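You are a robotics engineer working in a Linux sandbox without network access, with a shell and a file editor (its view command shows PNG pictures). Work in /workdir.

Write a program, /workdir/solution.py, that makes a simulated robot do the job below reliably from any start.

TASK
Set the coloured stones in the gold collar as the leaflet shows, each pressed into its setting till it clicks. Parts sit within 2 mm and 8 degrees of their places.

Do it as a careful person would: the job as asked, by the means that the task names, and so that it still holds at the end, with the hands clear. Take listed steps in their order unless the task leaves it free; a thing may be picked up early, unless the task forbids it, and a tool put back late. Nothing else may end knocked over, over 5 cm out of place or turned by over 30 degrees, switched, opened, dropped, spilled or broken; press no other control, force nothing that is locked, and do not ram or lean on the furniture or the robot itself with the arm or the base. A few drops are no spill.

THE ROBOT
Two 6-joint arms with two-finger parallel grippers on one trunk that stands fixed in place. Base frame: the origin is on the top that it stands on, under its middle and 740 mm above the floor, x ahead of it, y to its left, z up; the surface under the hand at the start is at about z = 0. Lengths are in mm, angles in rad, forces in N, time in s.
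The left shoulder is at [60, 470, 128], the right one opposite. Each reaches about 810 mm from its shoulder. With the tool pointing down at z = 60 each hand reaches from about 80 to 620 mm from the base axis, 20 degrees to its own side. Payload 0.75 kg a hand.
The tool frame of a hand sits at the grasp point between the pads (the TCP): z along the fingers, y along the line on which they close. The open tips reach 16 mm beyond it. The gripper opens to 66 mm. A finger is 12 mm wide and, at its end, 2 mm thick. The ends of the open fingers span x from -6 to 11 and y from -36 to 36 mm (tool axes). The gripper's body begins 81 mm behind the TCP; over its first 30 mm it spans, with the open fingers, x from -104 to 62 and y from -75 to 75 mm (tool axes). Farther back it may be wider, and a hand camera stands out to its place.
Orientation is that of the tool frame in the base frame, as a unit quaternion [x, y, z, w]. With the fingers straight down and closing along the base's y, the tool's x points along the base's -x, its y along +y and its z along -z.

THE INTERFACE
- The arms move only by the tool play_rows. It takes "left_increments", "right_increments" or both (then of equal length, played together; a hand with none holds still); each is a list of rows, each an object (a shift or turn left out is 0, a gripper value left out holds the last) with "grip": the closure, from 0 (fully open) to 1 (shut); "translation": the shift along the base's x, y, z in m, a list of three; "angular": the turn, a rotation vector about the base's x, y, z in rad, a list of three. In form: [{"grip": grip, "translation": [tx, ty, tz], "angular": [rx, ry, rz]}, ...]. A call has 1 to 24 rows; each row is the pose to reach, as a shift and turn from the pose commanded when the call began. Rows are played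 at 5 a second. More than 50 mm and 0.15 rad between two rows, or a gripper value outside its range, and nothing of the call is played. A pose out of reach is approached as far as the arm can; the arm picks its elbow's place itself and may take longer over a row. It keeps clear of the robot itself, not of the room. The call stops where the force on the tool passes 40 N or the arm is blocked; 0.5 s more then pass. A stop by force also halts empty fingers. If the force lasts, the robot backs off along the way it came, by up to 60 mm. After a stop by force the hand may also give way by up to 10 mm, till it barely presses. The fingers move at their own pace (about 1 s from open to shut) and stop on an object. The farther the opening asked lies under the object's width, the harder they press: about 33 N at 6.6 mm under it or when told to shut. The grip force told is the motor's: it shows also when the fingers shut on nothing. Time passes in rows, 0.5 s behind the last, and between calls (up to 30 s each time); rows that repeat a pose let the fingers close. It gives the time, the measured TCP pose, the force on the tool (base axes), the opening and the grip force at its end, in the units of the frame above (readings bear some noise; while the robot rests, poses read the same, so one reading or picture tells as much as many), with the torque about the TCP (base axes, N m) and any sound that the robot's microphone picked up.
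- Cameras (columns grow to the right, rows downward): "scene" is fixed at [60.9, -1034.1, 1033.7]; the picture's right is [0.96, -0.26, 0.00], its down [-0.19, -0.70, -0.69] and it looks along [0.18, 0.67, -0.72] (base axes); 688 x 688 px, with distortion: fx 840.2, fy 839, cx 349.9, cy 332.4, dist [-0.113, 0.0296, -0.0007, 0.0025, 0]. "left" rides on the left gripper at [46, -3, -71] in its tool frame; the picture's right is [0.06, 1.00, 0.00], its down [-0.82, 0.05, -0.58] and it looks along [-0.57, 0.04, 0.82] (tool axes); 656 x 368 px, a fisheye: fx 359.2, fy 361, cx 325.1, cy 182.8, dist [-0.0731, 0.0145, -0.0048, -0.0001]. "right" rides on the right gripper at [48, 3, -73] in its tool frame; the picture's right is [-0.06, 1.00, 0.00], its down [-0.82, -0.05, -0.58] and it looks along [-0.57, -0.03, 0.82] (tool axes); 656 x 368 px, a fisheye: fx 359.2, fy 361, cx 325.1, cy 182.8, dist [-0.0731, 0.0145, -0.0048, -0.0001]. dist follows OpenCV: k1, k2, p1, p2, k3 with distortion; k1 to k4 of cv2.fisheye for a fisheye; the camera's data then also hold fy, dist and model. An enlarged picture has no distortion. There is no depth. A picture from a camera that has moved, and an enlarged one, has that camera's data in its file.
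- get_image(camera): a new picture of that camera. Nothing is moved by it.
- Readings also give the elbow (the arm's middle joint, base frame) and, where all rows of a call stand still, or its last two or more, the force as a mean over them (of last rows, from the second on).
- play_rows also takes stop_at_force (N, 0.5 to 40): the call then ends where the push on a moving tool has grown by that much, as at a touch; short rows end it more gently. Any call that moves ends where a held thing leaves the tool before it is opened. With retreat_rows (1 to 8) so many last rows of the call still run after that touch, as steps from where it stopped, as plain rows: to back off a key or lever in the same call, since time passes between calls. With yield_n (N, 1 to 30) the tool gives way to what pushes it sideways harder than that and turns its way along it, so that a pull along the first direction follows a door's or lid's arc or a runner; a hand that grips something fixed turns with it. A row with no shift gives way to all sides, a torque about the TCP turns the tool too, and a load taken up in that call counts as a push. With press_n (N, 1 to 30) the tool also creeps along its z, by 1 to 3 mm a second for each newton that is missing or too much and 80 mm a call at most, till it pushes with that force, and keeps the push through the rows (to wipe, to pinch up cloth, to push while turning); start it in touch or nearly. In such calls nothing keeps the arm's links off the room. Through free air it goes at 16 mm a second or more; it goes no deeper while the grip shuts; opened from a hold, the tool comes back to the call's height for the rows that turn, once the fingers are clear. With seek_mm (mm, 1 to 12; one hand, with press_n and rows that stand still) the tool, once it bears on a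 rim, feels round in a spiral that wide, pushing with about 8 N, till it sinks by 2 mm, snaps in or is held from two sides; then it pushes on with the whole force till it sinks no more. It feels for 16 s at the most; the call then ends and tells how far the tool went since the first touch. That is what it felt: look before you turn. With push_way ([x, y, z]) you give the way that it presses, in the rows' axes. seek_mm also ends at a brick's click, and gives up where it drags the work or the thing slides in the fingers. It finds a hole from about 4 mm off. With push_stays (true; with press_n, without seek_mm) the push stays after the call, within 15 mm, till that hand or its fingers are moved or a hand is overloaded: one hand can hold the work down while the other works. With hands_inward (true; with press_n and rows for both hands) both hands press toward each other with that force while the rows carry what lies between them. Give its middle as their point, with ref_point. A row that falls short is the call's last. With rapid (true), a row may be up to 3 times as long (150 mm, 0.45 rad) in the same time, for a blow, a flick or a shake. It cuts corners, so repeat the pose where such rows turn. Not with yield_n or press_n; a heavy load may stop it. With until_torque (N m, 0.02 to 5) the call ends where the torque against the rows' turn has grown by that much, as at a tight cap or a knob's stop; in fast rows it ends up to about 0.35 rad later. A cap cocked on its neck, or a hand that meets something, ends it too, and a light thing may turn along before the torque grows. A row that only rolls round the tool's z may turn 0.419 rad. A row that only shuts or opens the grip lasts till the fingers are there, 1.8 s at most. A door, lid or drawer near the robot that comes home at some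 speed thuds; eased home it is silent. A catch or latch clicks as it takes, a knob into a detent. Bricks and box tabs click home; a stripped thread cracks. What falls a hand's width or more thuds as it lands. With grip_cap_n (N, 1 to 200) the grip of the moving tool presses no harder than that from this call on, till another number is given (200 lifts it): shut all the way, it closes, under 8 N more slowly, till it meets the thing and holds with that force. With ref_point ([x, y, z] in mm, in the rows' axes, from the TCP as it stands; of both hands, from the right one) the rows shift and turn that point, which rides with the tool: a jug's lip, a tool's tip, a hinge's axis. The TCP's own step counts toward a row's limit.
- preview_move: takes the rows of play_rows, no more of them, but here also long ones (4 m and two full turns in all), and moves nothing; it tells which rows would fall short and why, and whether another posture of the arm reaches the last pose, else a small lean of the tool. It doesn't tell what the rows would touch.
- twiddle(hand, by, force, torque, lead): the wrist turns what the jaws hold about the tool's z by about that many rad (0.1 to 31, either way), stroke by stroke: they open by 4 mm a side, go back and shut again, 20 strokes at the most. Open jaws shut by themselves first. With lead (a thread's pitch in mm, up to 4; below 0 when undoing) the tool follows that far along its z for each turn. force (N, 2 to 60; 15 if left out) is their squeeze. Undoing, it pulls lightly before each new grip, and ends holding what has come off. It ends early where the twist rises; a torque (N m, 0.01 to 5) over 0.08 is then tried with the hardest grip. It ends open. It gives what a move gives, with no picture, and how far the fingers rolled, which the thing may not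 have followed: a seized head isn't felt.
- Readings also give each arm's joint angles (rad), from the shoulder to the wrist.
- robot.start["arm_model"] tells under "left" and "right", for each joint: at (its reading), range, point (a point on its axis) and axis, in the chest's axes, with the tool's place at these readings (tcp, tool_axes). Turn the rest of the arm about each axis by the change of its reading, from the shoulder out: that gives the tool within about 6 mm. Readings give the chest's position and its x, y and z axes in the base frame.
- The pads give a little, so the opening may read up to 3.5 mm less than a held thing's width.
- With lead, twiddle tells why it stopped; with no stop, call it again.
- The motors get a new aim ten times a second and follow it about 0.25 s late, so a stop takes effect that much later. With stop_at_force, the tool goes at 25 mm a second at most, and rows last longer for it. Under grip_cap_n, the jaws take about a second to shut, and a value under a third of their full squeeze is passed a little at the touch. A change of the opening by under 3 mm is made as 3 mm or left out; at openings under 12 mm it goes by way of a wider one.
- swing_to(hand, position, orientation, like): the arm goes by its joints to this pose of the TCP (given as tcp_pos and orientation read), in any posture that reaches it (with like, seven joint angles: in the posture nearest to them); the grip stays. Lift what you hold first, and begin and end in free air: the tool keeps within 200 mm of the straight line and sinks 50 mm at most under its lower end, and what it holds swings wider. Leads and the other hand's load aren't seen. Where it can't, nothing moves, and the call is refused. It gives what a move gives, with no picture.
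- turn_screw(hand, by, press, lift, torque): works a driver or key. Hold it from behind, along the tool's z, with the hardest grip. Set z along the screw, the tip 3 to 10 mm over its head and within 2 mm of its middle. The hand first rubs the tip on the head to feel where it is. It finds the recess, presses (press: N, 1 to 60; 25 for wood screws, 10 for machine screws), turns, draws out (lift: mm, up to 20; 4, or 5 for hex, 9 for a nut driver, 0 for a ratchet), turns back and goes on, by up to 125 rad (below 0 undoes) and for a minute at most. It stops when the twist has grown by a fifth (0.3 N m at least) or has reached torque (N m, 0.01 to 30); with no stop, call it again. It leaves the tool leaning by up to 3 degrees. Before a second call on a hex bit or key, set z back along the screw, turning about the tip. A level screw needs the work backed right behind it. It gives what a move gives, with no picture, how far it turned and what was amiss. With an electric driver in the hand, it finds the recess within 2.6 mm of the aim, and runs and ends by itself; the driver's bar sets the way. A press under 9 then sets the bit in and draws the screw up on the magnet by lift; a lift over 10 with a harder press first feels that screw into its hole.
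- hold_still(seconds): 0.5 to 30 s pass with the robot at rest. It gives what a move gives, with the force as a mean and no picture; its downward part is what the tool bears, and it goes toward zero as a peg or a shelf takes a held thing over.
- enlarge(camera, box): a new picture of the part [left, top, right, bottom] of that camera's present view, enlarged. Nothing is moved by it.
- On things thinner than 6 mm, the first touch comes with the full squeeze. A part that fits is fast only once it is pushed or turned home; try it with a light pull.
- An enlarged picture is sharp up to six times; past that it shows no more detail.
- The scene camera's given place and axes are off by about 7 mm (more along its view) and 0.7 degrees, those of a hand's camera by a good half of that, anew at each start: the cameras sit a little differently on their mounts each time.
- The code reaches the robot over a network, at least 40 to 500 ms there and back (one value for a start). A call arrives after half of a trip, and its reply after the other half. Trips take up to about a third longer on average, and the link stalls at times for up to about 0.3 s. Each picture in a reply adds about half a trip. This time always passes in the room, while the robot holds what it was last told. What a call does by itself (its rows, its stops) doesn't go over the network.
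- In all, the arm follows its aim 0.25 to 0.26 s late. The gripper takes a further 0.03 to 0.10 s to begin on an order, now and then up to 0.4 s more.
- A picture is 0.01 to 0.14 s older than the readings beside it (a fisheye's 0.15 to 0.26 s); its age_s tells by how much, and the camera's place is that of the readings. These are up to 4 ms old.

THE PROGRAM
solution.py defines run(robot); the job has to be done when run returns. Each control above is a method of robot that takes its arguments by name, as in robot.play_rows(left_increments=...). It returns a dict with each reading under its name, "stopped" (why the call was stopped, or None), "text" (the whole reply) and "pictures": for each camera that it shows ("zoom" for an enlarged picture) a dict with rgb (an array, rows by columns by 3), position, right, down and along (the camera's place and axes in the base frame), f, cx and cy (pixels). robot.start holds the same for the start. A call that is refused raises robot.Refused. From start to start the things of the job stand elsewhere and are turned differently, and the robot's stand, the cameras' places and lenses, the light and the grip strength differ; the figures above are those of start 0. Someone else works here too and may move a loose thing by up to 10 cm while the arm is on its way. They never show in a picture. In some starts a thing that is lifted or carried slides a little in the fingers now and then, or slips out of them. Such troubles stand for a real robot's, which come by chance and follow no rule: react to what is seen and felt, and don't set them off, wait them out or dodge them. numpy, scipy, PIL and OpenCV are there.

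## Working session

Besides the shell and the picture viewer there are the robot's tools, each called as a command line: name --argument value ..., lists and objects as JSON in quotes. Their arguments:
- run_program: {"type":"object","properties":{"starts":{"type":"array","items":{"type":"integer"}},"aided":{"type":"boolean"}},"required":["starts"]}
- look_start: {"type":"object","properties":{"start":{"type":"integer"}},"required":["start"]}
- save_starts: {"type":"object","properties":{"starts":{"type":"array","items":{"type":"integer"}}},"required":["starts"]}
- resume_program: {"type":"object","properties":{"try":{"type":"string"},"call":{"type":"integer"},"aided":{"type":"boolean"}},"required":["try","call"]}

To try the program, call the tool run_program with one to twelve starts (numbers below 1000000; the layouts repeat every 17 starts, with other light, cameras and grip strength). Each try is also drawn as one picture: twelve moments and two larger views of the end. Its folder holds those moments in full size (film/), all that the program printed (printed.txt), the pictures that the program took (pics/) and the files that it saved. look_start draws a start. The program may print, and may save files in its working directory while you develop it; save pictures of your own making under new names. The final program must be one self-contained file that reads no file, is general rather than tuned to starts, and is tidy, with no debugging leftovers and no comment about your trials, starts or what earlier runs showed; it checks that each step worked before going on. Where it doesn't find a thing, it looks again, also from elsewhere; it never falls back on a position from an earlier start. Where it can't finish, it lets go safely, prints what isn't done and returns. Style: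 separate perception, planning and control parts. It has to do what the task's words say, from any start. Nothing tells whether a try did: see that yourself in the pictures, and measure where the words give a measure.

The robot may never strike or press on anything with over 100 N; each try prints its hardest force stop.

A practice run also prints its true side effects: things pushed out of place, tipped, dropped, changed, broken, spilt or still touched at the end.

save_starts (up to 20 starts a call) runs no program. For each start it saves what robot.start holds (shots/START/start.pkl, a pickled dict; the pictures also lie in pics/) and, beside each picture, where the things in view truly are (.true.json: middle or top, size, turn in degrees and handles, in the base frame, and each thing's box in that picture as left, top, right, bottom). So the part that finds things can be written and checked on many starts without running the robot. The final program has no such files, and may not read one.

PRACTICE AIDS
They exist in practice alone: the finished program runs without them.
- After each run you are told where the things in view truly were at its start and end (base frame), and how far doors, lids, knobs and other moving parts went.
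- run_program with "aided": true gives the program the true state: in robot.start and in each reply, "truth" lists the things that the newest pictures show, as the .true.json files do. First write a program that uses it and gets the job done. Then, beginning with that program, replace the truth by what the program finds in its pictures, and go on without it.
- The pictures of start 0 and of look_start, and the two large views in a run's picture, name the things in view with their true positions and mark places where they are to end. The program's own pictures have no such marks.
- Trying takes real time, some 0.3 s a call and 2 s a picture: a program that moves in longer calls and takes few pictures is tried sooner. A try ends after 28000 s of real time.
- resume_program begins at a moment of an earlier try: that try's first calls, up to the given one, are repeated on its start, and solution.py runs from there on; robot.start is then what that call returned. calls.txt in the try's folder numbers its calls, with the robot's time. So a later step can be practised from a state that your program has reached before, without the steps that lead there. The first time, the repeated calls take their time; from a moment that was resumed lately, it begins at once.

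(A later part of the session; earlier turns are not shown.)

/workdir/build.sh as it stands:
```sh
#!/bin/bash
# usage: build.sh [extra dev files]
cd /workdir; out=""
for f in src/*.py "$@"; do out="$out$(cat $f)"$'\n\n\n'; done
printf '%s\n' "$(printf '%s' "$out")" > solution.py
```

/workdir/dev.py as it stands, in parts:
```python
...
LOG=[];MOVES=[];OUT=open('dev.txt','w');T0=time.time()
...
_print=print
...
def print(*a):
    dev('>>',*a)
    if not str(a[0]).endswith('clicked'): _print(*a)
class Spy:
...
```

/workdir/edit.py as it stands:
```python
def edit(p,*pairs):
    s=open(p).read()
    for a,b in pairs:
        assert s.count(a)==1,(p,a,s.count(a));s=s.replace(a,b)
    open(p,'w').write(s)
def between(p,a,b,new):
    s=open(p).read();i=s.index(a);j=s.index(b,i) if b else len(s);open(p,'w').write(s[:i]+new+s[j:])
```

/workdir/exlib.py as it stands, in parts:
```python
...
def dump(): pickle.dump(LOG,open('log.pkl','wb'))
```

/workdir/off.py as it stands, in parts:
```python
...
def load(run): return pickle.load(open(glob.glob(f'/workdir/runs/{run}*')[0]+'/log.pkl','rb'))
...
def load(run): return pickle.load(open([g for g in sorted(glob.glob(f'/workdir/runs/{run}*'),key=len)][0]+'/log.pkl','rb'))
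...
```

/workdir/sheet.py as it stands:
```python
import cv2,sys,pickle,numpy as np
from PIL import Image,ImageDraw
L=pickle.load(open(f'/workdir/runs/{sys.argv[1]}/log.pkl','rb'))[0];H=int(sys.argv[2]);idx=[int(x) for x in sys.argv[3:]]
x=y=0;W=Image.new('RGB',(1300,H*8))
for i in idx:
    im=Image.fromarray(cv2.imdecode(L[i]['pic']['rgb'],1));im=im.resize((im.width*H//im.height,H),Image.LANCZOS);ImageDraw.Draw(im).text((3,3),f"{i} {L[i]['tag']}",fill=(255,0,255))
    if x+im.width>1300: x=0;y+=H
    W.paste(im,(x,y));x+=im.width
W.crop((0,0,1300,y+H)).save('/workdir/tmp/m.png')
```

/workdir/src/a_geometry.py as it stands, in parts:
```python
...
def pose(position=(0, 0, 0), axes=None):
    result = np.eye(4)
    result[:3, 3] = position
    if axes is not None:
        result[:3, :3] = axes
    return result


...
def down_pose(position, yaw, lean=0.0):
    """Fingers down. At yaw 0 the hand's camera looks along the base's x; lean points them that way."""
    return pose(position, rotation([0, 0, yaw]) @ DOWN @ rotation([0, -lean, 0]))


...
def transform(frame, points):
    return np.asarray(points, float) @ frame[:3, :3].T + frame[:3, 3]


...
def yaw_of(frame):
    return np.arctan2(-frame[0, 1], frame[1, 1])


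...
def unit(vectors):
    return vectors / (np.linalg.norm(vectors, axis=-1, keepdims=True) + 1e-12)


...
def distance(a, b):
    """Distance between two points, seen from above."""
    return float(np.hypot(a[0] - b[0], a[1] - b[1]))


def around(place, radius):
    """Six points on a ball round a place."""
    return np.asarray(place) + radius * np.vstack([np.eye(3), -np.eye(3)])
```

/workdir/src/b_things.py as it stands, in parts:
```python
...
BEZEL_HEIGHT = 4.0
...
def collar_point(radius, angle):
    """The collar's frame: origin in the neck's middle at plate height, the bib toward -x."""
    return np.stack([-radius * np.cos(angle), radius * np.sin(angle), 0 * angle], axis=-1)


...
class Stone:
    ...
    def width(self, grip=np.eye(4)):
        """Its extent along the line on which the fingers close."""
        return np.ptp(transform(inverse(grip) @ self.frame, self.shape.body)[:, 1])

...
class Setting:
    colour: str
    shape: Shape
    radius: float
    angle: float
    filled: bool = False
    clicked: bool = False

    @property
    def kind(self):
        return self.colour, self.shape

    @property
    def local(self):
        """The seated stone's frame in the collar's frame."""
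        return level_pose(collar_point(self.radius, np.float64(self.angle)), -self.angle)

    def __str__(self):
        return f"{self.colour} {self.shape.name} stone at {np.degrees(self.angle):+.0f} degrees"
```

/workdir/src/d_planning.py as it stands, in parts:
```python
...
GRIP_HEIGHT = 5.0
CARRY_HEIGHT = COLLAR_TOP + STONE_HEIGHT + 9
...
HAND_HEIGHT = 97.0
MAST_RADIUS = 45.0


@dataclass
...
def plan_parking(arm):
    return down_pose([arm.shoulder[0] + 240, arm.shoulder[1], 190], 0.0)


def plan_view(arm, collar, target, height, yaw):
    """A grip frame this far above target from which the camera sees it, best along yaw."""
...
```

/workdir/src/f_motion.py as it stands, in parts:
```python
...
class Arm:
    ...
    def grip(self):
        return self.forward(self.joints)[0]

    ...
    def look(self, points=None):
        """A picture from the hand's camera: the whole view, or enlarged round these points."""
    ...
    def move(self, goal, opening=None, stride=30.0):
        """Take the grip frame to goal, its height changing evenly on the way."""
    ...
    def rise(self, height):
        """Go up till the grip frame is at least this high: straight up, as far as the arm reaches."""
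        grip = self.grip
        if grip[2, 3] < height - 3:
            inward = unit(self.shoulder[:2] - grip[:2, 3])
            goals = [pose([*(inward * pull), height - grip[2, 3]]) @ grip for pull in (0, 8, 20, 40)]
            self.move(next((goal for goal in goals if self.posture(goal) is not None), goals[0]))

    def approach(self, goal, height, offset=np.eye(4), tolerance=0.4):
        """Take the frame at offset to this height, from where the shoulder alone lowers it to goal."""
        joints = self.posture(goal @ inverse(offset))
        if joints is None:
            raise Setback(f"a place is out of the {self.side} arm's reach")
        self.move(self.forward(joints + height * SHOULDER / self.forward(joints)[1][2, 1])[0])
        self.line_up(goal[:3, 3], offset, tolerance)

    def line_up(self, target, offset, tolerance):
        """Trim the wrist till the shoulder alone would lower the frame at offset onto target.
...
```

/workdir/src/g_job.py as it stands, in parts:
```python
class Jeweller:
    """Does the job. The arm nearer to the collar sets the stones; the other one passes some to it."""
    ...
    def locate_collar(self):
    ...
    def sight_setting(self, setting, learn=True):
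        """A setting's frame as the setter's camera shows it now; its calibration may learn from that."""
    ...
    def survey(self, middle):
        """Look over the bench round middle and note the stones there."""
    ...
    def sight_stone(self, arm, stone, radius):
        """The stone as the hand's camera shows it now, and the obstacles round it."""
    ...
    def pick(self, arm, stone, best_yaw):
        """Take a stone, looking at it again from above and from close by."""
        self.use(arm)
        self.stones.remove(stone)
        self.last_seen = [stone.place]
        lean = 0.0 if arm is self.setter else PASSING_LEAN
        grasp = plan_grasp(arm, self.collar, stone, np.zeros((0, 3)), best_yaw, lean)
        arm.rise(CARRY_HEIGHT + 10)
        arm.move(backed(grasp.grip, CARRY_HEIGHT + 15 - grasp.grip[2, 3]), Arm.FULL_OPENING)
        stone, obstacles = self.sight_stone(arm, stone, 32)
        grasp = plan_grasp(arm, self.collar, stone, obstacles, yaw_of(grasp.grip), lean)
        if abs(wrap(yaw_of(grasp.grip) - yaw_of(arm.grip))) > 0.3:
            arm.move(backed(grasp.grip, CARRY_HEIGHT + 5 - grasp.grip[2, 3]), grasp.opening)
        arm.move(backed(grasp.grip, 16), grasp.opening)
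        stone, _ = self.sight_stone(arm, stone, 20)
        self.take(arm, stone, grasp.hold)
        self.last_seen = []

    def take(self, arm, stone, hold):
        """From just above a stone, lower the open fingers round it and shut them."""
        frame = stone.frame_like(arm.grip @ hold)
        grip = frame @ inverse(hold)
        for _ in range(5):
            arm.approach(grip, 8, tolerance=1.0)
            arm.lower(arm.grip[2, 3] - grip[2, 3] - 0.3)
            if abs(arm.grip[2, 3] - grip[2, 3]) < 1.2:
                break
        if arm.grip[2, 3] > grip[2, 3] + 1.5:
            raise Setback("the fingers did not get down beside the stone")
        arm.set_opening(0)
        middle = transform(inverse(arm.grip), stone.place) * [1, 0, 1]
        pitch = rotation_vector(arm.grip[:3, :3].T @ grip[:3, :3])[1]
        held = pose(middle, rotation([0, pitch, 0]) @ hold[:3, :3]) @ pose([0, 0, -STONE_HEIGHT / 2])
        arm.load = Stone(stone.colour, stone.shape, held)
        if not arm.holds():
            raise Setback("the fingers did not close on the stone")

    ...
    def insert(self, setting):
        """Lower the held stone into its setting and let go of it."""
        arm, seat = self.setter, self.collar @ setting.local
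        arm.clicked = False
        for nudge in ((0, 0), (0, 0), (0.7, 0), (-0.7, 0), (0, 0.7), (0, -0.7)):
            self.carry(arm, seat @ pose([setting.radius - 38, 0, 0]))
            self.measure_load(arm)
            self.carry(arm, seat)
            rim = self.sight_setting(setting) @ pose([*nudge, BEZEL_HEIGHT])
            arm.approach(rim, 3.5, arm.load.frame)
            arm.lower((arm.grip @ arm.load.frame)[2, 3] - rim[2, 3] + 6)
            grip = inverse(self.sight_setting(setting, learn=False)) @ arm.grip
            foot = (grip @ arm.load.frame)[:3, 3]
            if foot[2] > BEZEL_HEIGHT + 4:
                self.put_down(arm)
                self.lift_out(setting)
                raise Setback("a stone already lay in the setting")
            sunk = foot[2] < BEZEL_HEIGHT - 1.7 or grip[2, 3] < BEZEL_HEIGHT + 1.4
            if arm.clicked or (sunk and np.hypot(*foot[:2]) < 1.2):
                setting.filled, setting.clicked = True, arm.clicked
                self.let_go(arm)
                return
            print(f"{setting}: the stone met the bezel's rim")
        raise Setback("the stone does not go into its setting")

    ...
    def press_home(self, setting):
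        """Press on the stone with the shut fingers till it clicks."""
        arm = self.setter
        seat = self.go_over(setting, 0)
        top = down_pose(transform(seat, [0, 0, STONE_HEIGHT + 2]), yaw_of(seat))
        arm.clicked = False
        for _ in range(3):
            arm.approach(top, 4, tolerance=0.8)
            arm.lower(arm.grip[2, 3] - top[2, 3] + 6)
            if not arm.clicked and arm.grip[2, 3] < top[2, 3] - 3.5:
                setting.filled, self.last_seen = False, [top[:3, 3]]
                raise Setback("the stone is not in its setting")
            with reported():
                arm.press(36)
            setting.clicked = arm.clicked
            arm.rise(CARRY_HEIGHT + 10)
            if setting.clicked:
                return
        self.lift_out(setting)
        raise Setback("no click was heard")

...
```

run_program --starts '[0,5,11,13,14,15]' --aided true

```text
start 0: the program ran to its end; ended at 1479 s after 818 calls; force stops 0; side effects: none; picture: runs/020_start0/film.png
truly, at the start (base frame, mm): white round stone middle [321.0, -398.0, 10.0], turned -91.0 degrees; green square stone middle [153.0, 143.0, 10.0], turned 80.0 degrees; yellow round stone middle [211.0, 133.0, 10.0], turned 17.0 degrees; red square stone middle [342.0, -441.0, 10.0], turned -58.0 degrees; yellow round stone middle [264.0, -388.0, 10.0], turned -22.0 degrees; green square stone middle [140.0, 66.0, 10.0], turned 75.0 degrees; white round stone middle [308.0, -474.0, 10.0], turned 62.0 degrees; blue oval stone middle [197.0, 56.0, 10.0], turned 52.0 degrees; teal oval stone middle [231.0, 90.0, 10.0], turned -29.0 degrees; red oval stone middle [175.0, 100.0, 10.0], turned -11.0 degrees; red oval stone middle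 [230.0, -421.0, 10.0], turned 22.0 degrees; teal oval stone middle [119.0, 110.0, 10.0], turned -89.0 degrees; blue oval stone middle [250.0, -464.0, 10.0], turned 0.0 degrees; leaflet middle [554.0, 560.0, 133.0], turned -90.0 degrees; stone tray middle [286.0, -431.0, 6.0], turned -100.0 degrees; white ladybird earring middle [409.0, 347.0, 5.0], turned -48.0 degrees
truly, at the end (base frame, mm): white round stone middle [284.0, -101.0, 27.0], turned -91.0 degrees; green square stone middle [261.0, -222.0, 27.0], turned -46.0 degrees; yellow round stone middle [245.0, -142.0, 27.0], turned 13.0 degrees; red square stone middle [240.0, -170.0, 27.0], turned -180.0 degrees; yellow round stone middle [245.0, -198.0, 27.0], turned -20.0 degrees; green square stone middle [140.0, 66.0, 10.0], turned 75.0 degrees; white round stone middle [284.0, -239.0, 27.0], turned 61.0 degrees; blue oval stone middle [255.0, -85.0, 27.0], turned 35.0 degrees; teal oval stone middle [228.0, -227.0, 27.0], turned -56.0 degrees; red oval stone middle [213.0, -150.0, 27.0], turned -101.0 degrees; red oval stone middle [213.0, -190.0, 27.0], turned 101.0 degrees; teal oval stone middle [228.0, -113.0, 27.0], turned -123.0 degrees; blue oval stone middle [255.0, -255.0, 27.0], turned -34.0 degrees; stone tray middle [286.0, -431.0, 6.0], turned -100.0 degrees; drying card middle [275.0, 560.0, 6.0], turned -90.0 degrees; red ladybird earring middle [344.0, 346.0, 5.0], turned -132.0 degrees
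green square stone at -44 degrees: the stone is not where it was
green square stone at +44 degrees: the stone is not where it was
green square stone at +44 degrees: the stone is not where it was
green square stone at +44 degrees: the stone is not where it was
green square stone at +44 degrees: the stone is not where it was
green square stone at +44 degrees: the stone is not where it was
green square stone at +44 degrees: the stone is not where it was
green square stone at +44 degrees: the stone is not where it was
green square stone at +44 degrees: the stone is not where it was
blue oval stone at -55 degrees: the stone met the bezel's rim
blue oval stone at +55 degrees: the stone is not where it was
Not done: green square stone at +44 degrees

start 5: the program ran to its end; ended at 1109 s after 699 calls; force stops 0; side effects: none; picture: runs/020_start5/film.png
truly, at the start (base frame, mm): white round stone middle [313.0, -281.0, 10.0], turned -50.0 degrees; green square stone middle [282.0, 223.0, 10.0], turned 72.0 degrees; yellow round stone middle [337.0, 205.0, 10.0], turned 10.0 degrees; red square stone middle [357.0, -300.0, 10.0], turned -16.0 degrees; yellow round stone middle [264.0, -311.0, 10.0], turned 20.0 degrees; green square stone middle [258.0, 149.0, 10.0], turned 68.0 degrees; white round stone middle [354.0, -348.0, 10.0], turned 103.0 degrees; blue oval stone middle [313.0, 131.0, 10.0], turned 44.0 degrees; teal oval stone middle [352.0, 160.0, 10.0], turned -37.0 degrees; red oval stone middle [297.0, 177.0, 10.0], turned -19.0 degrees; red oval stone middle [260.0, -359.0, 10.0], turned 63.0 degrees; teal oval stone middle [243.0, 195.0, 10.0], turned -97.0 degrees; blue oval stone middle [304.0, -378.0, 10.0], turned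 41.0 degrees; white ladybird earring middle [409.0, 447.0, 5.0], turned -48.0 degrees; red ladybird earring middle [344.0, 446.0, 5.0], turned -132.0 degrees; stone tray middle [309.0, -330.0, 6.0], turned -59.0 degrees
truly, at the end (base frame, mm): white round stone middle [284.0, -139.0, 27.0], turned -55.0 degrees; green square stone middle [261.0, -18.0, 27.0], turned 45.0 degrees; yellow round stone middle [245.0, -42.0, 27.0], turned 11.0 degrees; red square stone middle [240.0, -70.0, 27.0], turned 90.0 degrees; yellow round stone middle [245.0, -98.0, 27.0], turned 18.0 degrees; green square stone middle [261.0, -122.0, 27.0], turned 44.0 degrees; white round stone middle [284.0, -2.0, 27.0], turned 132.0 degrees; blue oval stone middle [255.0, 15.0, 27.0], turned 35.0 degrees; teal oval stone middle [228.0, -13.0, 27.0], turned -124.0 degrees; red oval stone middle [213.0, -50.0, 27.0], turned -100.0 degrees; red oval stone middle [213.0, -90.0, 27.0], turned 101.0 degrees; teal oval stone middle [228.0, -127.0, 27.0], turned -55.0 degrees; blue oval stone middle [255.0, -155.0, 27.0], turned -35.0 degrees; red ladybird earring middle [271.0, 449.0, 5.0], turned -129.0 degrees; red ladybird earring middle [344.0, 446.0, 5.0], turned -132.0 degrees; white ladybird earring middle [339.0, 379.0, 5.0], turned -102.0 degrees
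All stones are set and have clicked.

start 11: the program ran to its end; ended at 1188 s after 748 calls; force stops 0; side effects: none; picture: runs/020_start11/film.png
truly, at the start (base frame, mm): white round stone middle [289.0, -274.0, 10.0], turned -89.0 degrees; green square stone middle [136.0, 227.0, 10.0], turned 125.0 degrees; yellow round stone middle [184.0, 260.0, 10.0], turned 62.0 degrees; red square stone middle [312.0, -316.0, 10.0], turned -55.0 degrees; yellow round stone middle [232.0, -267.0, 10.0], turned -19.0 degrees; green square stone middle [181.0, 163.0, 10.0], turned 120.0 degrees; white round stone middle [279.0, -351.0, 10.0], turned 64.0 degrees; blue oval stone middle [228.0, 196.0, 10.0], turned 97.0 degrees; teal oval stone middle [229.0, 244.0, 10.0], turned 15.0 degrees; red oval stone middle [182.0, 212.0, 10.0], turned 34.0 degrees; red oval stone middle [199.0, -302.0, 10.0], turned 24.0 degrees; teal oval stone middle [136.0, 179.0, 10.0], turned -44.0 degrees; blue oval stone middle [221.0, -344.0, 10.0], turned 3.0 degrees; white ladybird earring middle [409.0, 447.0, 5.0], turned -48.0 degrees; red ladybird earring middle [344.0, 446.0, 5.0], turned -132.0 degrees; green ladybird earring middle [412.0, 373.0, 5.0], turned -109.0 degrees
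truly, at the end (base frame, mm): white round stone middle [284.0, -1.0, 27.0], turned -89.0 degrees; green square stone middle [261.0, -18.0, 27.0], turned 135.0 degrees; yellow round stone middle [245.0, -42.0, 27.0], turned 40.0 degrees; red square stone middle [240.0, -70.0, 27.0], turned 1.0 degrees; yellow round stone middle [245.0, -98.0, 27.0], turned -19.0 degrees; green square stone middle [261.0, -122.0, 27.0], turned 134.0 degrees; white round stone middle [284.0, -139.0, 27.0], turned 62.0 degrees; blue oval stone middle [255.0, 15.0, 27.0], turned 33.0 degrees; teal oval stone middle [228.0, -13.0, 27.0], turned 53.0 degrees; red oval stone middle [213.0, -50.0, 27.0], turned 79.0 degrees; red oval stone middle [213.0, -90.0, 27.0], turned 101.0 degrees; teal oval stone middle [228.0, -127.0, 27.0], turned -53.0 degrees; blue oval stone middle [255.0, -155.0, 27.0], turned -35.0 degrees; red ladybird earring middle [344.0, 446.0, 5.0], turned -132.0 degrees; green ladybird earring middle [207.0, 451.0, 5.0], turned -127.0 degrees; green ladybird earring middle [412.0, 373.0, 5.0], turned -109.0 degrees
blue oval stone at +55 degrees: the stone is not where it was
All stones are set and have clicked.

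start 13: the program ran to its end; ended at 1064 s after 708 calls; force stops 0; side effects: none; picture: runs/020_start13/film.png
truly, at the start (base frame, mm): white round stone middle [264.0, -277.0, 10.0], turned -74.0 degrees; green square stone middle [251.0, 257.0, 10.0], turned 98.0 degrees; yellow round stone middle [308.0, 265.0, 10.0], turned 35.0 degrees; red square stone middle [297.0, -312.0, 10.0], turned -40.0 degrees; yellow round stone middle [206.0, -284.0, 10.0], turned -4.0 degrees; green square stone middle [262.0, 180.0, 10.0], turned 93.0 degrees; white round stone middle [274.0, -354.0, 10.0], turned 79.0 degrees; blue oval stone middle [319.0, 188.0, 10.0], turned 70.0 degrees; teal oval stone middle [341.0, 230.0, 10.0], turned -12.0 degrees; red oval stone middle [285.0, 222.0, 10.0], turned 7.0 degrees; red oval stone middle [184.0, -327.0, 10.0], turned 39.0 degrees; teal oval stone middle [229.0, 214.0, 10.0], turned -71.0 degrees; blue oval stone middle [216.0, -362.0, 10.0], turned 18.0 degrees; white ladybird earring middle [409.0, 447.0, 5.0], turned -48.0 degrees; red ladybird earring middle [344.0, 446.0, 5.0], turned -132.0 degrees; green ladybird earring middle [412.0, 373.0, 5.0], turned -109.0 degrees
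truly, at the end (base frame, mm): white round stone middle [284.0, -1.0, 27.0], turned -78.0 degrees; green square stone middle [261.0, -18.0, 27.0], turned 136.0 degrees; yellow round stone middle [245.0, -42.0, 27.0], turned 35.0 degrees; red square stone middle [240.0, -70.0, 27.0], turned -1.0 degrees; yellow round stone middle [245.0, -98.0, 27.0], turned -4.0 degrees; green square stone middle [261.0, -122.0, 27.0], turned 133.0 degrees; white round stone middle [284.0, -139.0, 27.0], turned 78.0 degrees; blue oval stone middle [255.0, 15.0, 27.0], turned 34.0 degrees; teal oval stone middle [228.0, -13.0, 27.0], turned -123.0 degrees; red oval stone middle [213.0, -50.0, 27.0], turned 79.0 degrees; red oval stone middle [213.0, -90.0, 27.0], turned 101.0 degrees; teal oval stone middle [228.0, -127.0, 27.0], turned -56.0 degrees; blue oval stone middle [255.0, -155.0, 27.0], turned -34.0 degrees; red ladybird earring middle [344.0, 446.0, 5.0], turned -132.0 degrees; red ladybird earring middle [271.0, 449.0, 5.0], turned -129.0 degrees; white ladybird earring middle [338.0, 379.0, 5.0], turned -102.0 degrees
All stones are set and have clicked.

start 14: the program ran to its end; ended at 1214 s after 719 calls; force stops 0; side effects: none; picture: runs/020_start14/film.png
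truly, at the start (base frame, mm): white round stone middle [284.0, -280.0, 10.0], turned -70.0 degrees; green square stone middle [171.0, 202.0, 10.0], turned 96.0 degrees; yellow round stone middle [228.0, 209.0, 10.0], turned 34.0 degrees; red square stone middle [319.0, -313.0, 10.0], turned -37.0 degrees; yellow round stone middle [227.0, -291.0, 10.0], turned -1.0 degrees; green square stone middle [180.0, 124.0, 10.0], turned 92.0 degrees; white round stone middle [299.0, -357.0, 10.0], turned 82.0 degrees; blue oval stone middle [237.0, 131.0, 10.0], turned 69.0 degrees; teal oval stone middle [261.0, 173.0, 10.0], turned -13.0 degrees; red oval stone middle [204.0, 166.0, 10.0], turned 5.0 degrees; red oval stone middle [207.0, -334.0, 10.0], turned 43.0 degrees; teal oval stone middle [148.0, 160.0, 10.0], turned -72.0 degrees; blue oval stone middle [242.0, -367.0, 10.0], turned 21.0 degrees; white ladybird earring middle [409.0, 447.0, 5.0], turned -48.0 degrees; red ladybird earring middle [344.0, 446.0, 5.0], turned -132.0 degrees; green ladybird earring middle [412.0, 373.0, 5.0], turned -109.0 degrees
truly, at the end (base frame, mm): white round stone middle [284.0, -1.0, 27.0], turned -71.0 degrees; green square stone middle [261.0, -18.0, 27.0], turned 136.0 degrees; yellow round stone middle [245.0, -42.0, 27.0], turned 34.0 degrees; red square stone middle [240.0, -70.0, 27.0], turned 90.0 degrees; yellow round stone middle [245.0, -98.0, 27.0], turned -2.0 degrees; green square stone middle [261.0, -122.0, 27.0], turned 135.0 degrees; white round stone middle [284.0, -139.0, 27.0], turned 82.0 degrees; blue oval stone middle [255.0, 15.0, 27.0], turned 35.0 degrees; teal oval stone middle [228.0, -13.0, 27.0], turned -123.0 degrees; red oval stone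 middle [213.0, -50.0, 27.0], turned 79.0 degrees; red oval stone middle [213.0, -90.0, 27.0], turned 100.0 degrees; teal oval stone middle [228.0, -127.0, 27.0], turned -56.0 degrees; blue oval stone middle [255.0, -155.0, 27.0], turned -35.0 degrees; red ladybird earring middle [344.0, 446.0, 5.0], turned -132.0 degrees; red ladybird earring middle [271.0, 449.0, 5.0], turned -129.0 degrees; white ladybird earring middle [338.0, 379.0, 5.0], turned -102.0 degrees
All stones are set and have clicked.

start 15: the program ran to its end; ended at 1241 s after 776 calls; force stops 0; side effects: none; picture: runs/020_start15/film.png
truly, at the start (base frame, mm): white round stone middle [275.0, -292.0, 10.0], turned -49.0 degrees; green square stone middle [275.0, 258.0, 10.0], turned 85.0 degrees; yellow round stone middle [333.0, 254.0, 10.0], turned 23.0 degrees; red square stone middle [319.0, -310.0, 10.0], turned -16.0 degrees; yellow round stone middle [226.0, -323.0, 10.0], turned 21.0 degrees; green square stone middle [269.0, 180.0, 10.0], turned 81.0 degrees; white round stone middle [316.0, -358.0, 10.0], turned 104.0 degrees; blue oval stone middle [327.0, 176.0, 10.0], turned 57.0 degrees; teal oval stone middle [358.0, 212.0, 10.0], turned -24.0 degrees; red oval stone middle [301.0, 217.0, 10.0], turned -6.0 degrees; red oval stone middle [223.0, -371.0, 10.0], turned 64.0 degrees; teal oval stone middle [244.0, 222.0, 10.0], turned -84.0 degrees; blue oval stone middle [267.0, -389.0, 10.0], turned 42.0 degrees; white ladybird earring middle [409.0, 447.0, 5.0], turned -48.0 degrees; red ladybird earring middle [344.0, 446.0, 5.0], turned -132.0 degrees; green ladybird earring middle [412.0, 373.0, 5.0], turned -109.0 degrees
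truly, at the end (base frame, mm): white round stone middle [284.0, -139.0, 27.0], turned -50.0 degrees; green square stone middle [261.0, -18.0, 27.0], turned 46.0 degrees; yellow round stone middle [245.0, -42.0, 27.0], turned 23.0 degrees; red square stone middle [240.0, -70.0, 27.0], turned -1.0 degrees; yellow round stone middle [245.0, -98.0, 27.0], turned 21.0 degrees; green square stone middle [261.0, -122.0, 27.0], turned 135.0 degrees; white round stone middle [284.0, -1.0, 27.0], turned 103.0 degrees; blue oval stone middle [255.0, 15.0, 27.0], turned 35.0 degrees; teal oval stone middle [228.0, -13.0, 27.0], turned -122.0 degrees; red oval stone middle [213.0, -50.0, 27.0], turned -101.0 degrees; red oval stone middle [213.0, -90.0, 27.0], turned 102.0 degrees; teal oval stone middle [228.0, -127.0, 27.0], turned -58.0 degrees; blue oval stone middle [255.0, -155.0, 27.0], turned -31.0 degrees; red ladybird earring middle [271.0, 449.0, 5.0], turned -129.0 degrees; green ladybird earring middle [207.0, 451.0, 5.0], turned -127.0 degrees; stone tray middle [271.0, -340.0, 6.0], turned -58.0 degrees
yellow round stone at -22 degrees: the stone met the bezel's rim
blue oval stone at -55 degrees: the stone met the bezel's rim
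blue oval stone at -55 degrees: the stone met the bezel's rim
blue oval stone at -55 degrees: the stone met the bezel's rim
blue oval stone at -55 degrees: the stone met the bezel's rim
blue oval stone at -55 degrees: the stone met the bezel's rim
blue oval stone at -55 degrees: the stone met the bezel's rim
blue oval stone at -55 degrees: the stone does not go into its setting
All stones are set and have clicked.
```

```bash
cd /workdir && ./build.sh && grep -B7 "not where it was" runs/020_start0/dev.txt | cut -c1-130 | (head -40; echo ...; tail -8); grep -E -A2 "sits|measure_load" runs/020_start15/dev.txt | grep -vE "collar|--| insert" | awk '/sits|SITS|  load/' | sed -n 20,52p | cut -c1-130
```

```text
  rec yellow [195. 127.  10.] ('round', array([205. , 127.1,  -1.2]), -8, 0.0)
  rec green [138. 135.  10.] ('square', array([151.7, 135.2,  -5.8]), -7, 0.05)
  rec green [128.  58.  10.] ('square', array([142.6,  54.4,  -6.9]), -12, 0.0)
  rec teal [218.  85.  10.] ('oval', array([232.8,  83.2,  -4. ]), 62, 0.0)
  rec teal [105. 100.  10.] ('oval', array([113.4,  99.4,  -1.8]), -178, 0.02)
  rec blue [185.  50.  10.] ('oval', array([195.1,  47.8,  -1.2]), 144, 0.02)
 [30] call 131 right sight_stone ('green square stone', [140.0, 66.0, 10.0], 75.0, 0)
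>> green square stone at -44 degrees: the stone is not where it was
--
  rec green [127.  58.  10.] ('square', array([141.1,  54.4,  -6.3]), -12, 0.0)
  rec teal [217.  85.  10.] ('oval', array([229.7,  83.2,  -2.6]), 63, 0.03)
  rec teal [104. 100.  10.] ('oval', array([112.1,  99.3,  -1.3]), 3, 0.02)
  rec blue [184.  50.  10.] ('oval', array([194.8,  47.6,  -1.7]), 145, 0.02)
 [75] call 260 left survey 
  move off [ 3.38 -2.23  1.61 -0.6  -0.37  0.16] pick
 [76] call 266 right sight_stone ('green square stone', [140.0, 66.0, 10.0], 75.0, 0)
>> green square stone at +44 degrees: the stone is not where it was
--
  rec green [127.  58.  10.] ('square', array([142.3,  54.8,  -6.3]), -12, 0.0)
  rec teal [217.  85.  10.] ('oval', array([230.5,  83.6,  -2.5]), 62, 0.0)
  rec teal [105. 100.  10.] ('oval', array([113. ,  99.6,  -1.4]), 3, 0.03)
  rec blue [185.  50.  10.] ('oval', array([195.6,  47.9,  -1.6]), 144, 0.0)
 [79] call 275 left survey 
  move off [ 2.25 -1.9   4.27 -0.27 -0.74  0.11] pick
 [80] call 281 right sight_stone ('green square stone', [140.0, 66.0, 10.0], 75.0, 0)
>> green square stone at +44 degrees: the stone is not where it was
--
  rec yellow [195. 128.  10.] ('round', array([206.7, 127.4,  -2.4]), -5, 0.0)
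  rec green [127.  58.  10.] ('square', array([141.9,  55.1,  -6.1]), -12, 0.0)
  rec teal [217.  85.  10.] ('oval', array([231.7,  83.6,  -3.3]), 63, 0.0)
  rec teal [104. 100.  10.] ('oval', array([113. ,  99.8,  -1.4]), 3, 0.03)
  rec blue [185.  50.  10.] ('oval', array([195.6,  48.1,  -1.7]), 144, 0.0)
 [83] call 290 left survey 
 [84] call 296 right sight_stone ('green square stone', [140.0, 66.0, 10.0], 75.0, 0)
>> green square stone at +44 degrees: the stone is not where it was
--
  rec green [127.  58.  10.] ('square', array([141.3,  55.4,  -5.8]), -12, 0.0)
  rec teal [217.  85.  10.] ('oval', array([230.6,  84. ,  -2.6]), 62, 0.02)
  rec teal [104. 101.  10.] ('oval', array([112.3, 100.1,  -1.1]), 3, 0.02)
  rec blue [184.  50.  10.] ('oval', array([195.2,  48.4,  -1.5]), 145, 0.02)
...
 [55] call 331 right sits ('yellow round stone', [245.0, -42.0, 28.0], 23.0, 0)
  SITS round [ 0.21 -0.14  0.84] gripz 6.3
  load (array([-0.49,  0.09, -0.6 ]), array([ 0.  , -0.  , -0.17]))
 [61] call 360 right sits ('red square stone', [240.0, -70.0, 28.0], 0.0, 0)
  SITS square [ 0.31 -0.35  0.59] gripz 5.2
  load (array([-1.02,  0.37, -0.07]), array([-0.01, -0.03, -0.56]))
 [67] call 396 right sits ('blue oval stone', [253.0, -156.0, 30.0], -34.0, 2)
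  SITS oval [-1.81  0.94  2.6 ] gripz 4.2
  load (array([-0.48,  0.72, -0.26]), array([-0.  ,  0.01,  0.4 ]))
 [70] call 406 right sits ('blue oval stone', [254.0, -156.0, 29.0], -35.0, 6)
  SITS oval [-1.42  0.59  1.69] gripz 4.3
  load (array([-0.36,  0.3 , -1.28]), array([-0.  ,  0.02,  0.44]))
 [73] call 414 right sits ('blue oval stone', [253.0, -156.0, 29.0], -36.0, 6)
  SITS oval [-0.9   1.43  1.1 ] gripz 5.5
  load (array([-0.96,  0.65,  0.19]), array([-0.  ,  0.01, -0.24]))
 [76] call 427 right sits ('blue oval stone', [253.0, -158.0, 29.0], -36.0, 7)
  SITS oval [-3.35  0.3   1.24] gripz 5.2
  load (array([-0.75,  1.03, -0.35]), array([-0.01,  0.02,  0.63]))
 [79] call 439 right sits ('blue oval stone', [253.0, -156.0, 29.0], -36.0, 6)
  SITS oval [-1.52  1.44  1.16] gripz 5.5
  load (array([-0.99,  0.4 , -0.4 ]), array([-0.01,  0.02,  0.  ]))
 [82] call 454 right sits ('blue oval stone', [254.0, -158.0, 29.0], -36.0, 7)
  SITS oval [-2.15  0.08  0.63] gripz 5.7
  load (array([-1.55,  0.54,  0.38]), array([-0.  , -0.01,  0.17]))
 [87] call 483 right sits ('blue oval stone', [255.0, -156.0, 29.0], -35.0, 0)
  SITS oval [-0.31  0.15  1.66] gripz 3.1
  load (array([ 0.09,  0.29, -0.43]), array([-0.  , -0.02, -0.37]))
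 [95] call 544 right sits ('blue oval stone', [256.0, 15.0, 28.0], 35.0, 0)
  SITS oval [0.23 0.17 1.25] gripz 4.2
  load (array([-1.17,  0.26, -0.46]), array([-0.  , -0.02, -0.69]))
 [103] call 600 right sits ('teal oval stone', [227.0, -127.0, 28.0], -57.0, 1)
  SITS oval [-0.18  0.02  1.07] gripz 6.2
  load (array([ 0.98, -0.21,  0.2 ]), array([-0.01, -0.02, -0.53]))
```

```bash
cd /workdir && grep -B1 "not where" runs/020_start0/dev.txt | grep sight_stone | cut -c1-50 | tr '\n' ';'; python sheet.py 020_start0 320 30 76 $(grep -B1 "blue.*not where" runs/020_start0/dev.txt | grep -o '^ \[[0-9]*' | tr -d ' [') 29; cp tmp/m.png tmp/m2.png; sed -n '/\[65\] call/,/\[73\] call/p' runs/020_start15/dev.txt | cut -c1-130; python sheet.py 020_start15 320 65 68 71 74
```

```text
 [30] call 131 right sight_stone ('green square st; [76] call 266 right sight_stone ('green square st; [80] call 281 right sight_stone ('green square st; [84] call 296 right sight_stone ('green square st; [88] call 311 right sight_stone ('green square st; [92] call 326 right sight_stone ('green square st; [96] call 341 right sight_stone ('green square st; [100] call 356 right sight_stone ('green square s; [104] call 371 right sight_stone ('green square s; [134] call 553 right sight_stone ('blue oval ston; [65] call 386 right measure_load ('blue oval stone', [289.0, -100.0, 48.0], -36.0, 1)
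  load (array([-1.02,  0.37, -0.07]), array([-0.01, -0.03, -0.56]))
  move off [-2.42  3.13 -0.75  1.05  0.51 -0.42] carry
 [66] call 388 right insert ('blue oval stone', [252.0, -153.0, 47.0], -35.0, 1)
  collar [-0.18 -0.31  0.69 -0.19  0.01 -0.13] 184 0.75
  lined [0.2  0.33 0.  ] call 394
  lowered 10.9 [-0.72  0.14  3.04] 9.2 insert
 [67] call 396 right sits ('blue oval stone', [253.0, -156.0, 30.0], -34.0, 2)
  collar [ 0.73  0.08  0.35 -0.09  0.04 -0.06] 145 0.56
  SITS oval [-1.81  0.94  2.6 ] gripz 4.2
>> blue oval stone at -55 degrees: the stone met the bezel's rim
 [68] call 399 right measure_load ('blue oval stone', [291.0, -101.0, 49.0], -35.0, 2)
  load (array([-0.48,  0.72, -0.26]), array([-0.  ,  0.01,  0.4 ]))
 [69] call 401 right insert ('blue oval stone', [253.0, -155.0, 49.0], -35.0, 2)
  collar [-0.   -0.11  0.46 -0.14 -0.01 -0.01] 186 0.74
  lined [-0.03 -0.34  0.  ] call 404
  lowered 9.8 [-0.13 -0.07  2.01] 8.4 insert
 [70] call 406 right sits ('blue oval stone', [254.0, -156.0, 29.0], -35.0, 6)
  collar [ 0.67 -0.11  0.06 -0.01  0.06 -0.03] 149 0.57
  SITS oval [-1.42  0.59  1.69] gripz 4.3
>> blue oval stone at -55 degrees: the stone met the bezel's rim
 [71] call 409 right measure_load ('blue oval stone', [291.0, -101.0, 48.0], -35.0, 6)
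  load (array([-0.36,  0.3 , -1.28]), array([-0.  ,  0.02,  0.44]))
 [72] call 411 right insert ('blue oval stone', [254.0, -155.0, 49.0], -36.0, 6)
  collar [ 0.28  0.07  0.41 -0.04 -0.06 -0.02] 194 0.75
  lined [ 0.16 -0.12  0.  ] call 412
  lowered 9.5 [0.22 0.65 1.34] 7.7 insert
 [73] call 414 right sits ('blue oval stone', [253.0, -156.0, 29.0], -36.0, 6)
```

View /workdir/tmp/m2.png

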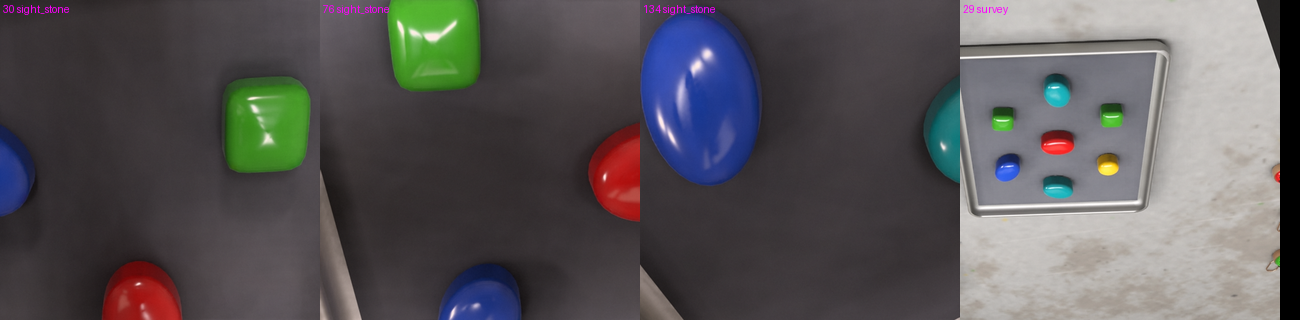

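View /workdir/tmp/m.png

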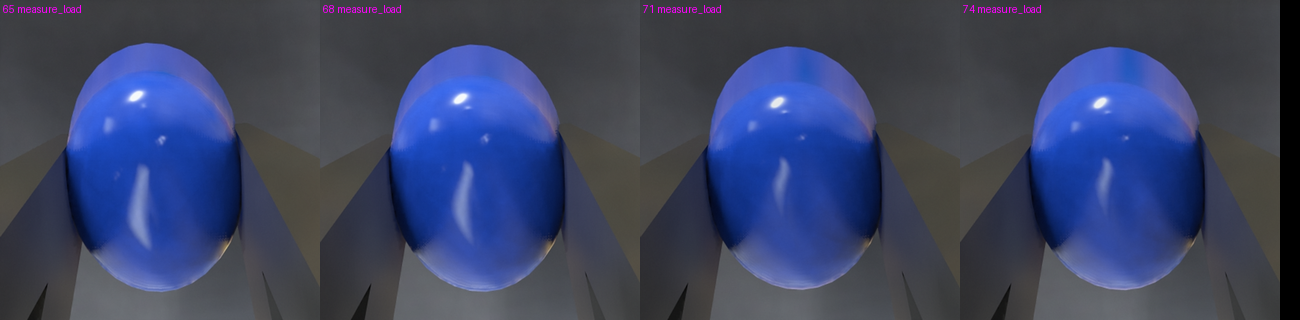

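```bash
cd /workdir && cp -r src bak/src_04 && python - <<'EOF'
from edit import *
edit('src/g_job.py',('self.sight_stone(arm, stone, 32)','self.sight_stone(arm, stone, 50)'),
('''        for nudge in ((0, 0), (0, 0), (0.7, 0), (-0.7, 0), (0, 0.7), (0, -0.7)):
''','''        for _ in range(2):
'''),
('''            rim = self.sight_setting(setting) @ pose([*nudge, BEZEL_HEIGHT])
            arm.approach(rim, 3.5, arm.load.frame)
''','''            aim = pose([*NUDGES[setting.misses % len(NUDGES)], BEZEL_HEIGHT])
            arm.approach(self.sight_setting(setting) @ aim, 3.5, arm.load.frame, tolerance=1.0)
            rim = self.sight_setting(setting) @ aim
            arm.line_up(rim[:3, 3], arm.load.frame, 0.35)
'''),
('''            print(f"{setting}: the stone met the bezel's rim")
''','''            setting.misses += 1
            print(f"{setting}: the stone met the bezel's rim")
'''))
edit('src/b_things.py',('    clicked: bool = False\n','    clicked: bool = False\n    misses: int = 0\n'))
edit('src/d_planning.py',('MAST_RADIUS = 45.0\n','MAST_RADIUS = 45.0\nNUDGES = ((0, 0), (0, 0), (0, 0), (0.7, 0), (-0.7, 0), (0, 0.7), (0, -0.7))\n'))
edit('src/f_motion.py',('offset=np.eye(4), tolerance=0.4):','offset=np.eye(4), tolerance=0.8):'))
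edit('src/g_job.py',('arm.approach(grip, 8, tolerance=1.0)','arm.approach(grip, 8)'),(', 3.5, arm.load.frame, tolerance=1.0)',', 3.5, arm.load.frame)'),('arm.approach(top, 4, tolerance=0.8)','arm.approach(top, 4)'))
EOF
cat > drop.py <<'EOF'
# drop experiment: pick stones, let them fall at random places, report how they land
def run(robot):
    global JOB
    robot=Spy(robot);J=JOB=Jeweller(robot);rng=np.random.default_rng(int(abs(robot.start['right_tcp_pos'][0])*10))
    try:
        for arm in sorted(J.arms,key=lambda arm:abs(arm.grip[1,3])): arm.move(plan_parking(arm),66)
        J.locate_collar();arm=J.setter;J.survey(J.places[0])
        for stone in list(J.stones):
            for rep in range(1):
                J.pick(arm,stone,0);arm.rise(CARRY_HEIGHT+GRIP_HEIGHT)
                a=rng.uniform(-1.2,1.2);goal=transform(J.collar,collar_point(rng.uniform(66,112),np.float64(a)));goal[2]=47
                way=unit(goal[:2]-arm.grip[:2,3]);yaw=yaw_of(arm.grip)
                arm.move(down_pose([*(goal[:2]-50*way),47],yaw));w=arm.load.width()
                rows=arm.rows
                def r2(aims,opening=None):
                    R=rows(aims,opening);R['right_increments'][1]['grip']=1-(w+8)/66;return R
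                arm.rows=r2;arm.load=None;arm.move(down_pose([*(goal[:2]+50*way),47],yaw));del arm.rows
                arm.rise(90);arm.move(down_pose([goal[0]-20,goal[1],90],0),66);v=arm.look(around([*goal[:2],27],50))
                _print(stone,goal.round(),[(t['name'],t['centre'],t['tilt']) for t in robot.last['truth'] if t['name']==str(stone) and distance(t['centre'],goal)<90])
        for p,y in(((230,-110),0),((230,-30),0),((260,-70),-1)):
            arm.move(plan_view(arm,J.collar,np.array([*p,21.]),110,y),66);arm.look();arm.look(around([*p,25],70))
    finally: pickle.dump((LOG,MOVES),open('log.pkl','wb'))
EOF
./build.sh dev.py drop.py
```

```text
(no output)
```

run_program --starts '[4,5]' --aided true

```text
start 4: the program ran to its end; ended at 199 s after 136 calls; force stops 0; side effects: none; picture: runs/021_start4/film.png
truly, at the start (base frame, mm): white round stone middle [359.0, -316.0, 10.0], turned -88.0 degrees; green square stone middle [241.0, 258.0, 10.0], turned 65.0 degrees; yellow round stone middle [294.0, 234.0, 10.0], turned 3.0 degrees; red square stone middle [382.0, -358.0, 10.0], turned -55.0 degrees; yellow round stone middle [301.0, -309.0, 10.0], turned -18.0 degrees; green square stone middle [208.0, 187.0, 10.0], turned 61.0 degrees; white round stone middle [350.0, -394.0, 10.0], turned 65.0 degrees; blue oval stone middle [261.0, 163.0, 10.0], turned 37.0 degrees; teal oval stone middle [303.0, 186.0, 10.0], turned -44.0 degrees; red oval stone middle [251.0, 210.0, 10.0], turned -26.0 degrees; red oval stone middle [269.0, -345.0, 10.0], turned 25.0 degrees; teal oval stone middle [199.0, 234.0, 10.0], turned -104.0 degrees; blue oval stone middle [292.0, -387.0, 10.0], turned 3.0 degrees; white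 ladybird earring middle [409.0, 447.0, 5.0], turned -48.0 degrees; red ladybird earring middle [344.0, 446.0, 5.0], turned -132.0 degrees; green ladybird earring middle [412.0, 373.0, 5.0], turned -109.0 degrees
truly, at the end (base frame, mm): white round stone middle [277.0, -37.0, 24.0], turned -85.0 degrees; green square stone middle [241.0, 258.0, 10.0], turned 65.0 degrees; yellow round stone middle [294.0, 234.0, 10.0], turned 3.0 degrees; red square stone middle [229.0, -80.0, 30.0], turned -73.0 degrees; yellow round stone middle [305.0, -45.0, 24.0], turned -24.0 degrees; green square stone middle [208.0, 187.0, 10.0], turned 61.0 degrees; white round stone middle [248.0, -133.0, 28.0], turned 160.0 degrees; blue oval stone middle [261.0, 163.0, 10.0], turned 37.0 degrees; teal oval stone middle [303.0, 186.0, 10.0], turned -44.0 degrees; red oval stone middle [251.0, 210.0, 10.0], turned -26.0 degrees; red oval stone middle [264.0, -190.0, 24.0], turned 13.0 degrees; teal oval stone middle [199.0, 234.0, 10.0], turned -104.0 degrees; blue oval stone middle [208.0, -191.0, 24.0], turned -170.0 degrees; red ladybird earring middle [344.0, 446.0, 5.0], turned -132.0 degrees; red ladybird earring middle [271.0, 449.0, 5.0], turned -129.0 degrees; white ladybird earring middle [339.0, 379.0, 5.0], turned -102.0 degrees
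red square stone [217. -24.  47.] [('red square stone', [231.0, -79.0, 30.0], 0)]
red oval stone [ 255. -114.   47.] [('red oval stone', [260.0, -190.0, 24.0], 0)]
yellow round stone [236. -17.  47.] [('yellow round stone', [305.0, -45.0, 24.0], 0)]
blue oval stone [ 232. -128.   47.] [('blue oval stone', [208.0, -191.0, 24.0], 180)]
white round stone [252. -76.  47.] [('white round stone', [248.0, -133.0, 28.0], 20)]
white round stone [269.  23.  47.] [('white round stone', [277.0, -37.0, 24.0], 0)]

start 5: the program crashed; ended at 51 s after 35 calls; force stops 0; side effects: stone is still touched; picture: runs/021_start5/film.png
truly, at the start (base frame, mm): white round stone middle [313.0, -281.0, 10.0], turned -50.0 degrees; green square stone middle [282.0, 223.0, 10.0], turned 72.0 degrees; yellow round stone middle [337.0, 205.0, 10.0], turned 10.0 degrees; red square stone middle [357.0, -300.0, 10.0], turned -16.0 degrees; yellow round stone middle [264.0, -311.0, 10.0], turned 20.0 degrees; green square stone middle [258.0, 149.0, 10.0], turned 68.0 degrees; white round stone middle [354.0, -348.0, 10.0], turned 103.0 degrees; blue oval stone middle [313.0, 131.0, 10.0], turned 44.0 degrees; teal oval stone middle [352.0, 160.0, 10.0], turned -37.0 degrees; red oval stone middle [297.0, 177.0, 10.0], turned -19.0 degrees; red oval stone middle [260.0, -359.0, 10.0], turned 63.0 degrees; teal oval stone middle [243.0, 195.0, 10.0], turned -97.0 degrees; blue oval stone middle [304.0, -378.0, 10.0], turned 41.0 degrees; white ladybird earring middle [409.0, 447.0, 5.0], turned -48.0 degrees; red ladybird earring middle [344.0, 446.0, 5.0], turned -132.0 degrees; stone tray middle [309.0, -330.0, 6.0], turned -59.0 degrees
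truly, at the end (base frame, mm): green square stone middle [282.0, 223.0, 10.0], turned 72.0 degrees; yellow round stone middle [337.0, 205.0, 10.0], turned 10.0 degrees; red square stone middle [258.0, -152.0, 49.0], turned -17.0 degrees; yellow round stone middle [264.0, -311.0, 10.0], turned 20.0 degrees; green square stone middle [258.0, 149.0, 10.0], turned 68.0 degrees; blue oval stone middle [313.0, 131.0, 10.0], turned 44.0 degrees; teal oval stone middle [352.0, 160.0, 10.0], turned -37.0 degrees; red oval stone middle [297.0, 177.0, 10.0], turned -19.0 degrees; teal oval stone middle [243.0, 195.0, 10.0], turned -97.0 degrees; stone tray middle [309.0, -330.0, 6.0], turned -59.0 degrees; red ladybird earring middle [344.0, 446.0, 5.0], turned -132.0 degrees; red ladybird earring middle [271.0, 449.0, 5.0], turned -129.0 degrees; white ladybird earring middle [339.0, 379.0, 5.0], turned -102.0 degrees; white ladybird earring middle [409.0, 447.0, 5.0], turned -48.0 degrees; red ladybird earring middle [274.0, 376.0, 5.0], turned -67.0 degrees; green ladybird earring middle [207.0, 451.0, 5.0], turned -127.0 degrees
Traceback (most recent call last):
  File "solution.py", line 1554, in run
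    arm.rows=r2;arm.load=None;arm.move(down_pose([*(goal[:2]+50*way),47],yaw));del arm.rows
                              ~~~~~~~~^^^^^^^^^^^^^^^^^^^^^^^^^^^^^^^^^^^^^^^^
  File "solution.py", line 1486, in g
    r=f(self,*a,**k);after(self,r,*a,**k);return r
  File "solution.py", line 1037, in move
    raise Setback(f"a place is out of the {self.side} arm's reach")
<run_path>.Setback: a place is out of the right arm's reach
```

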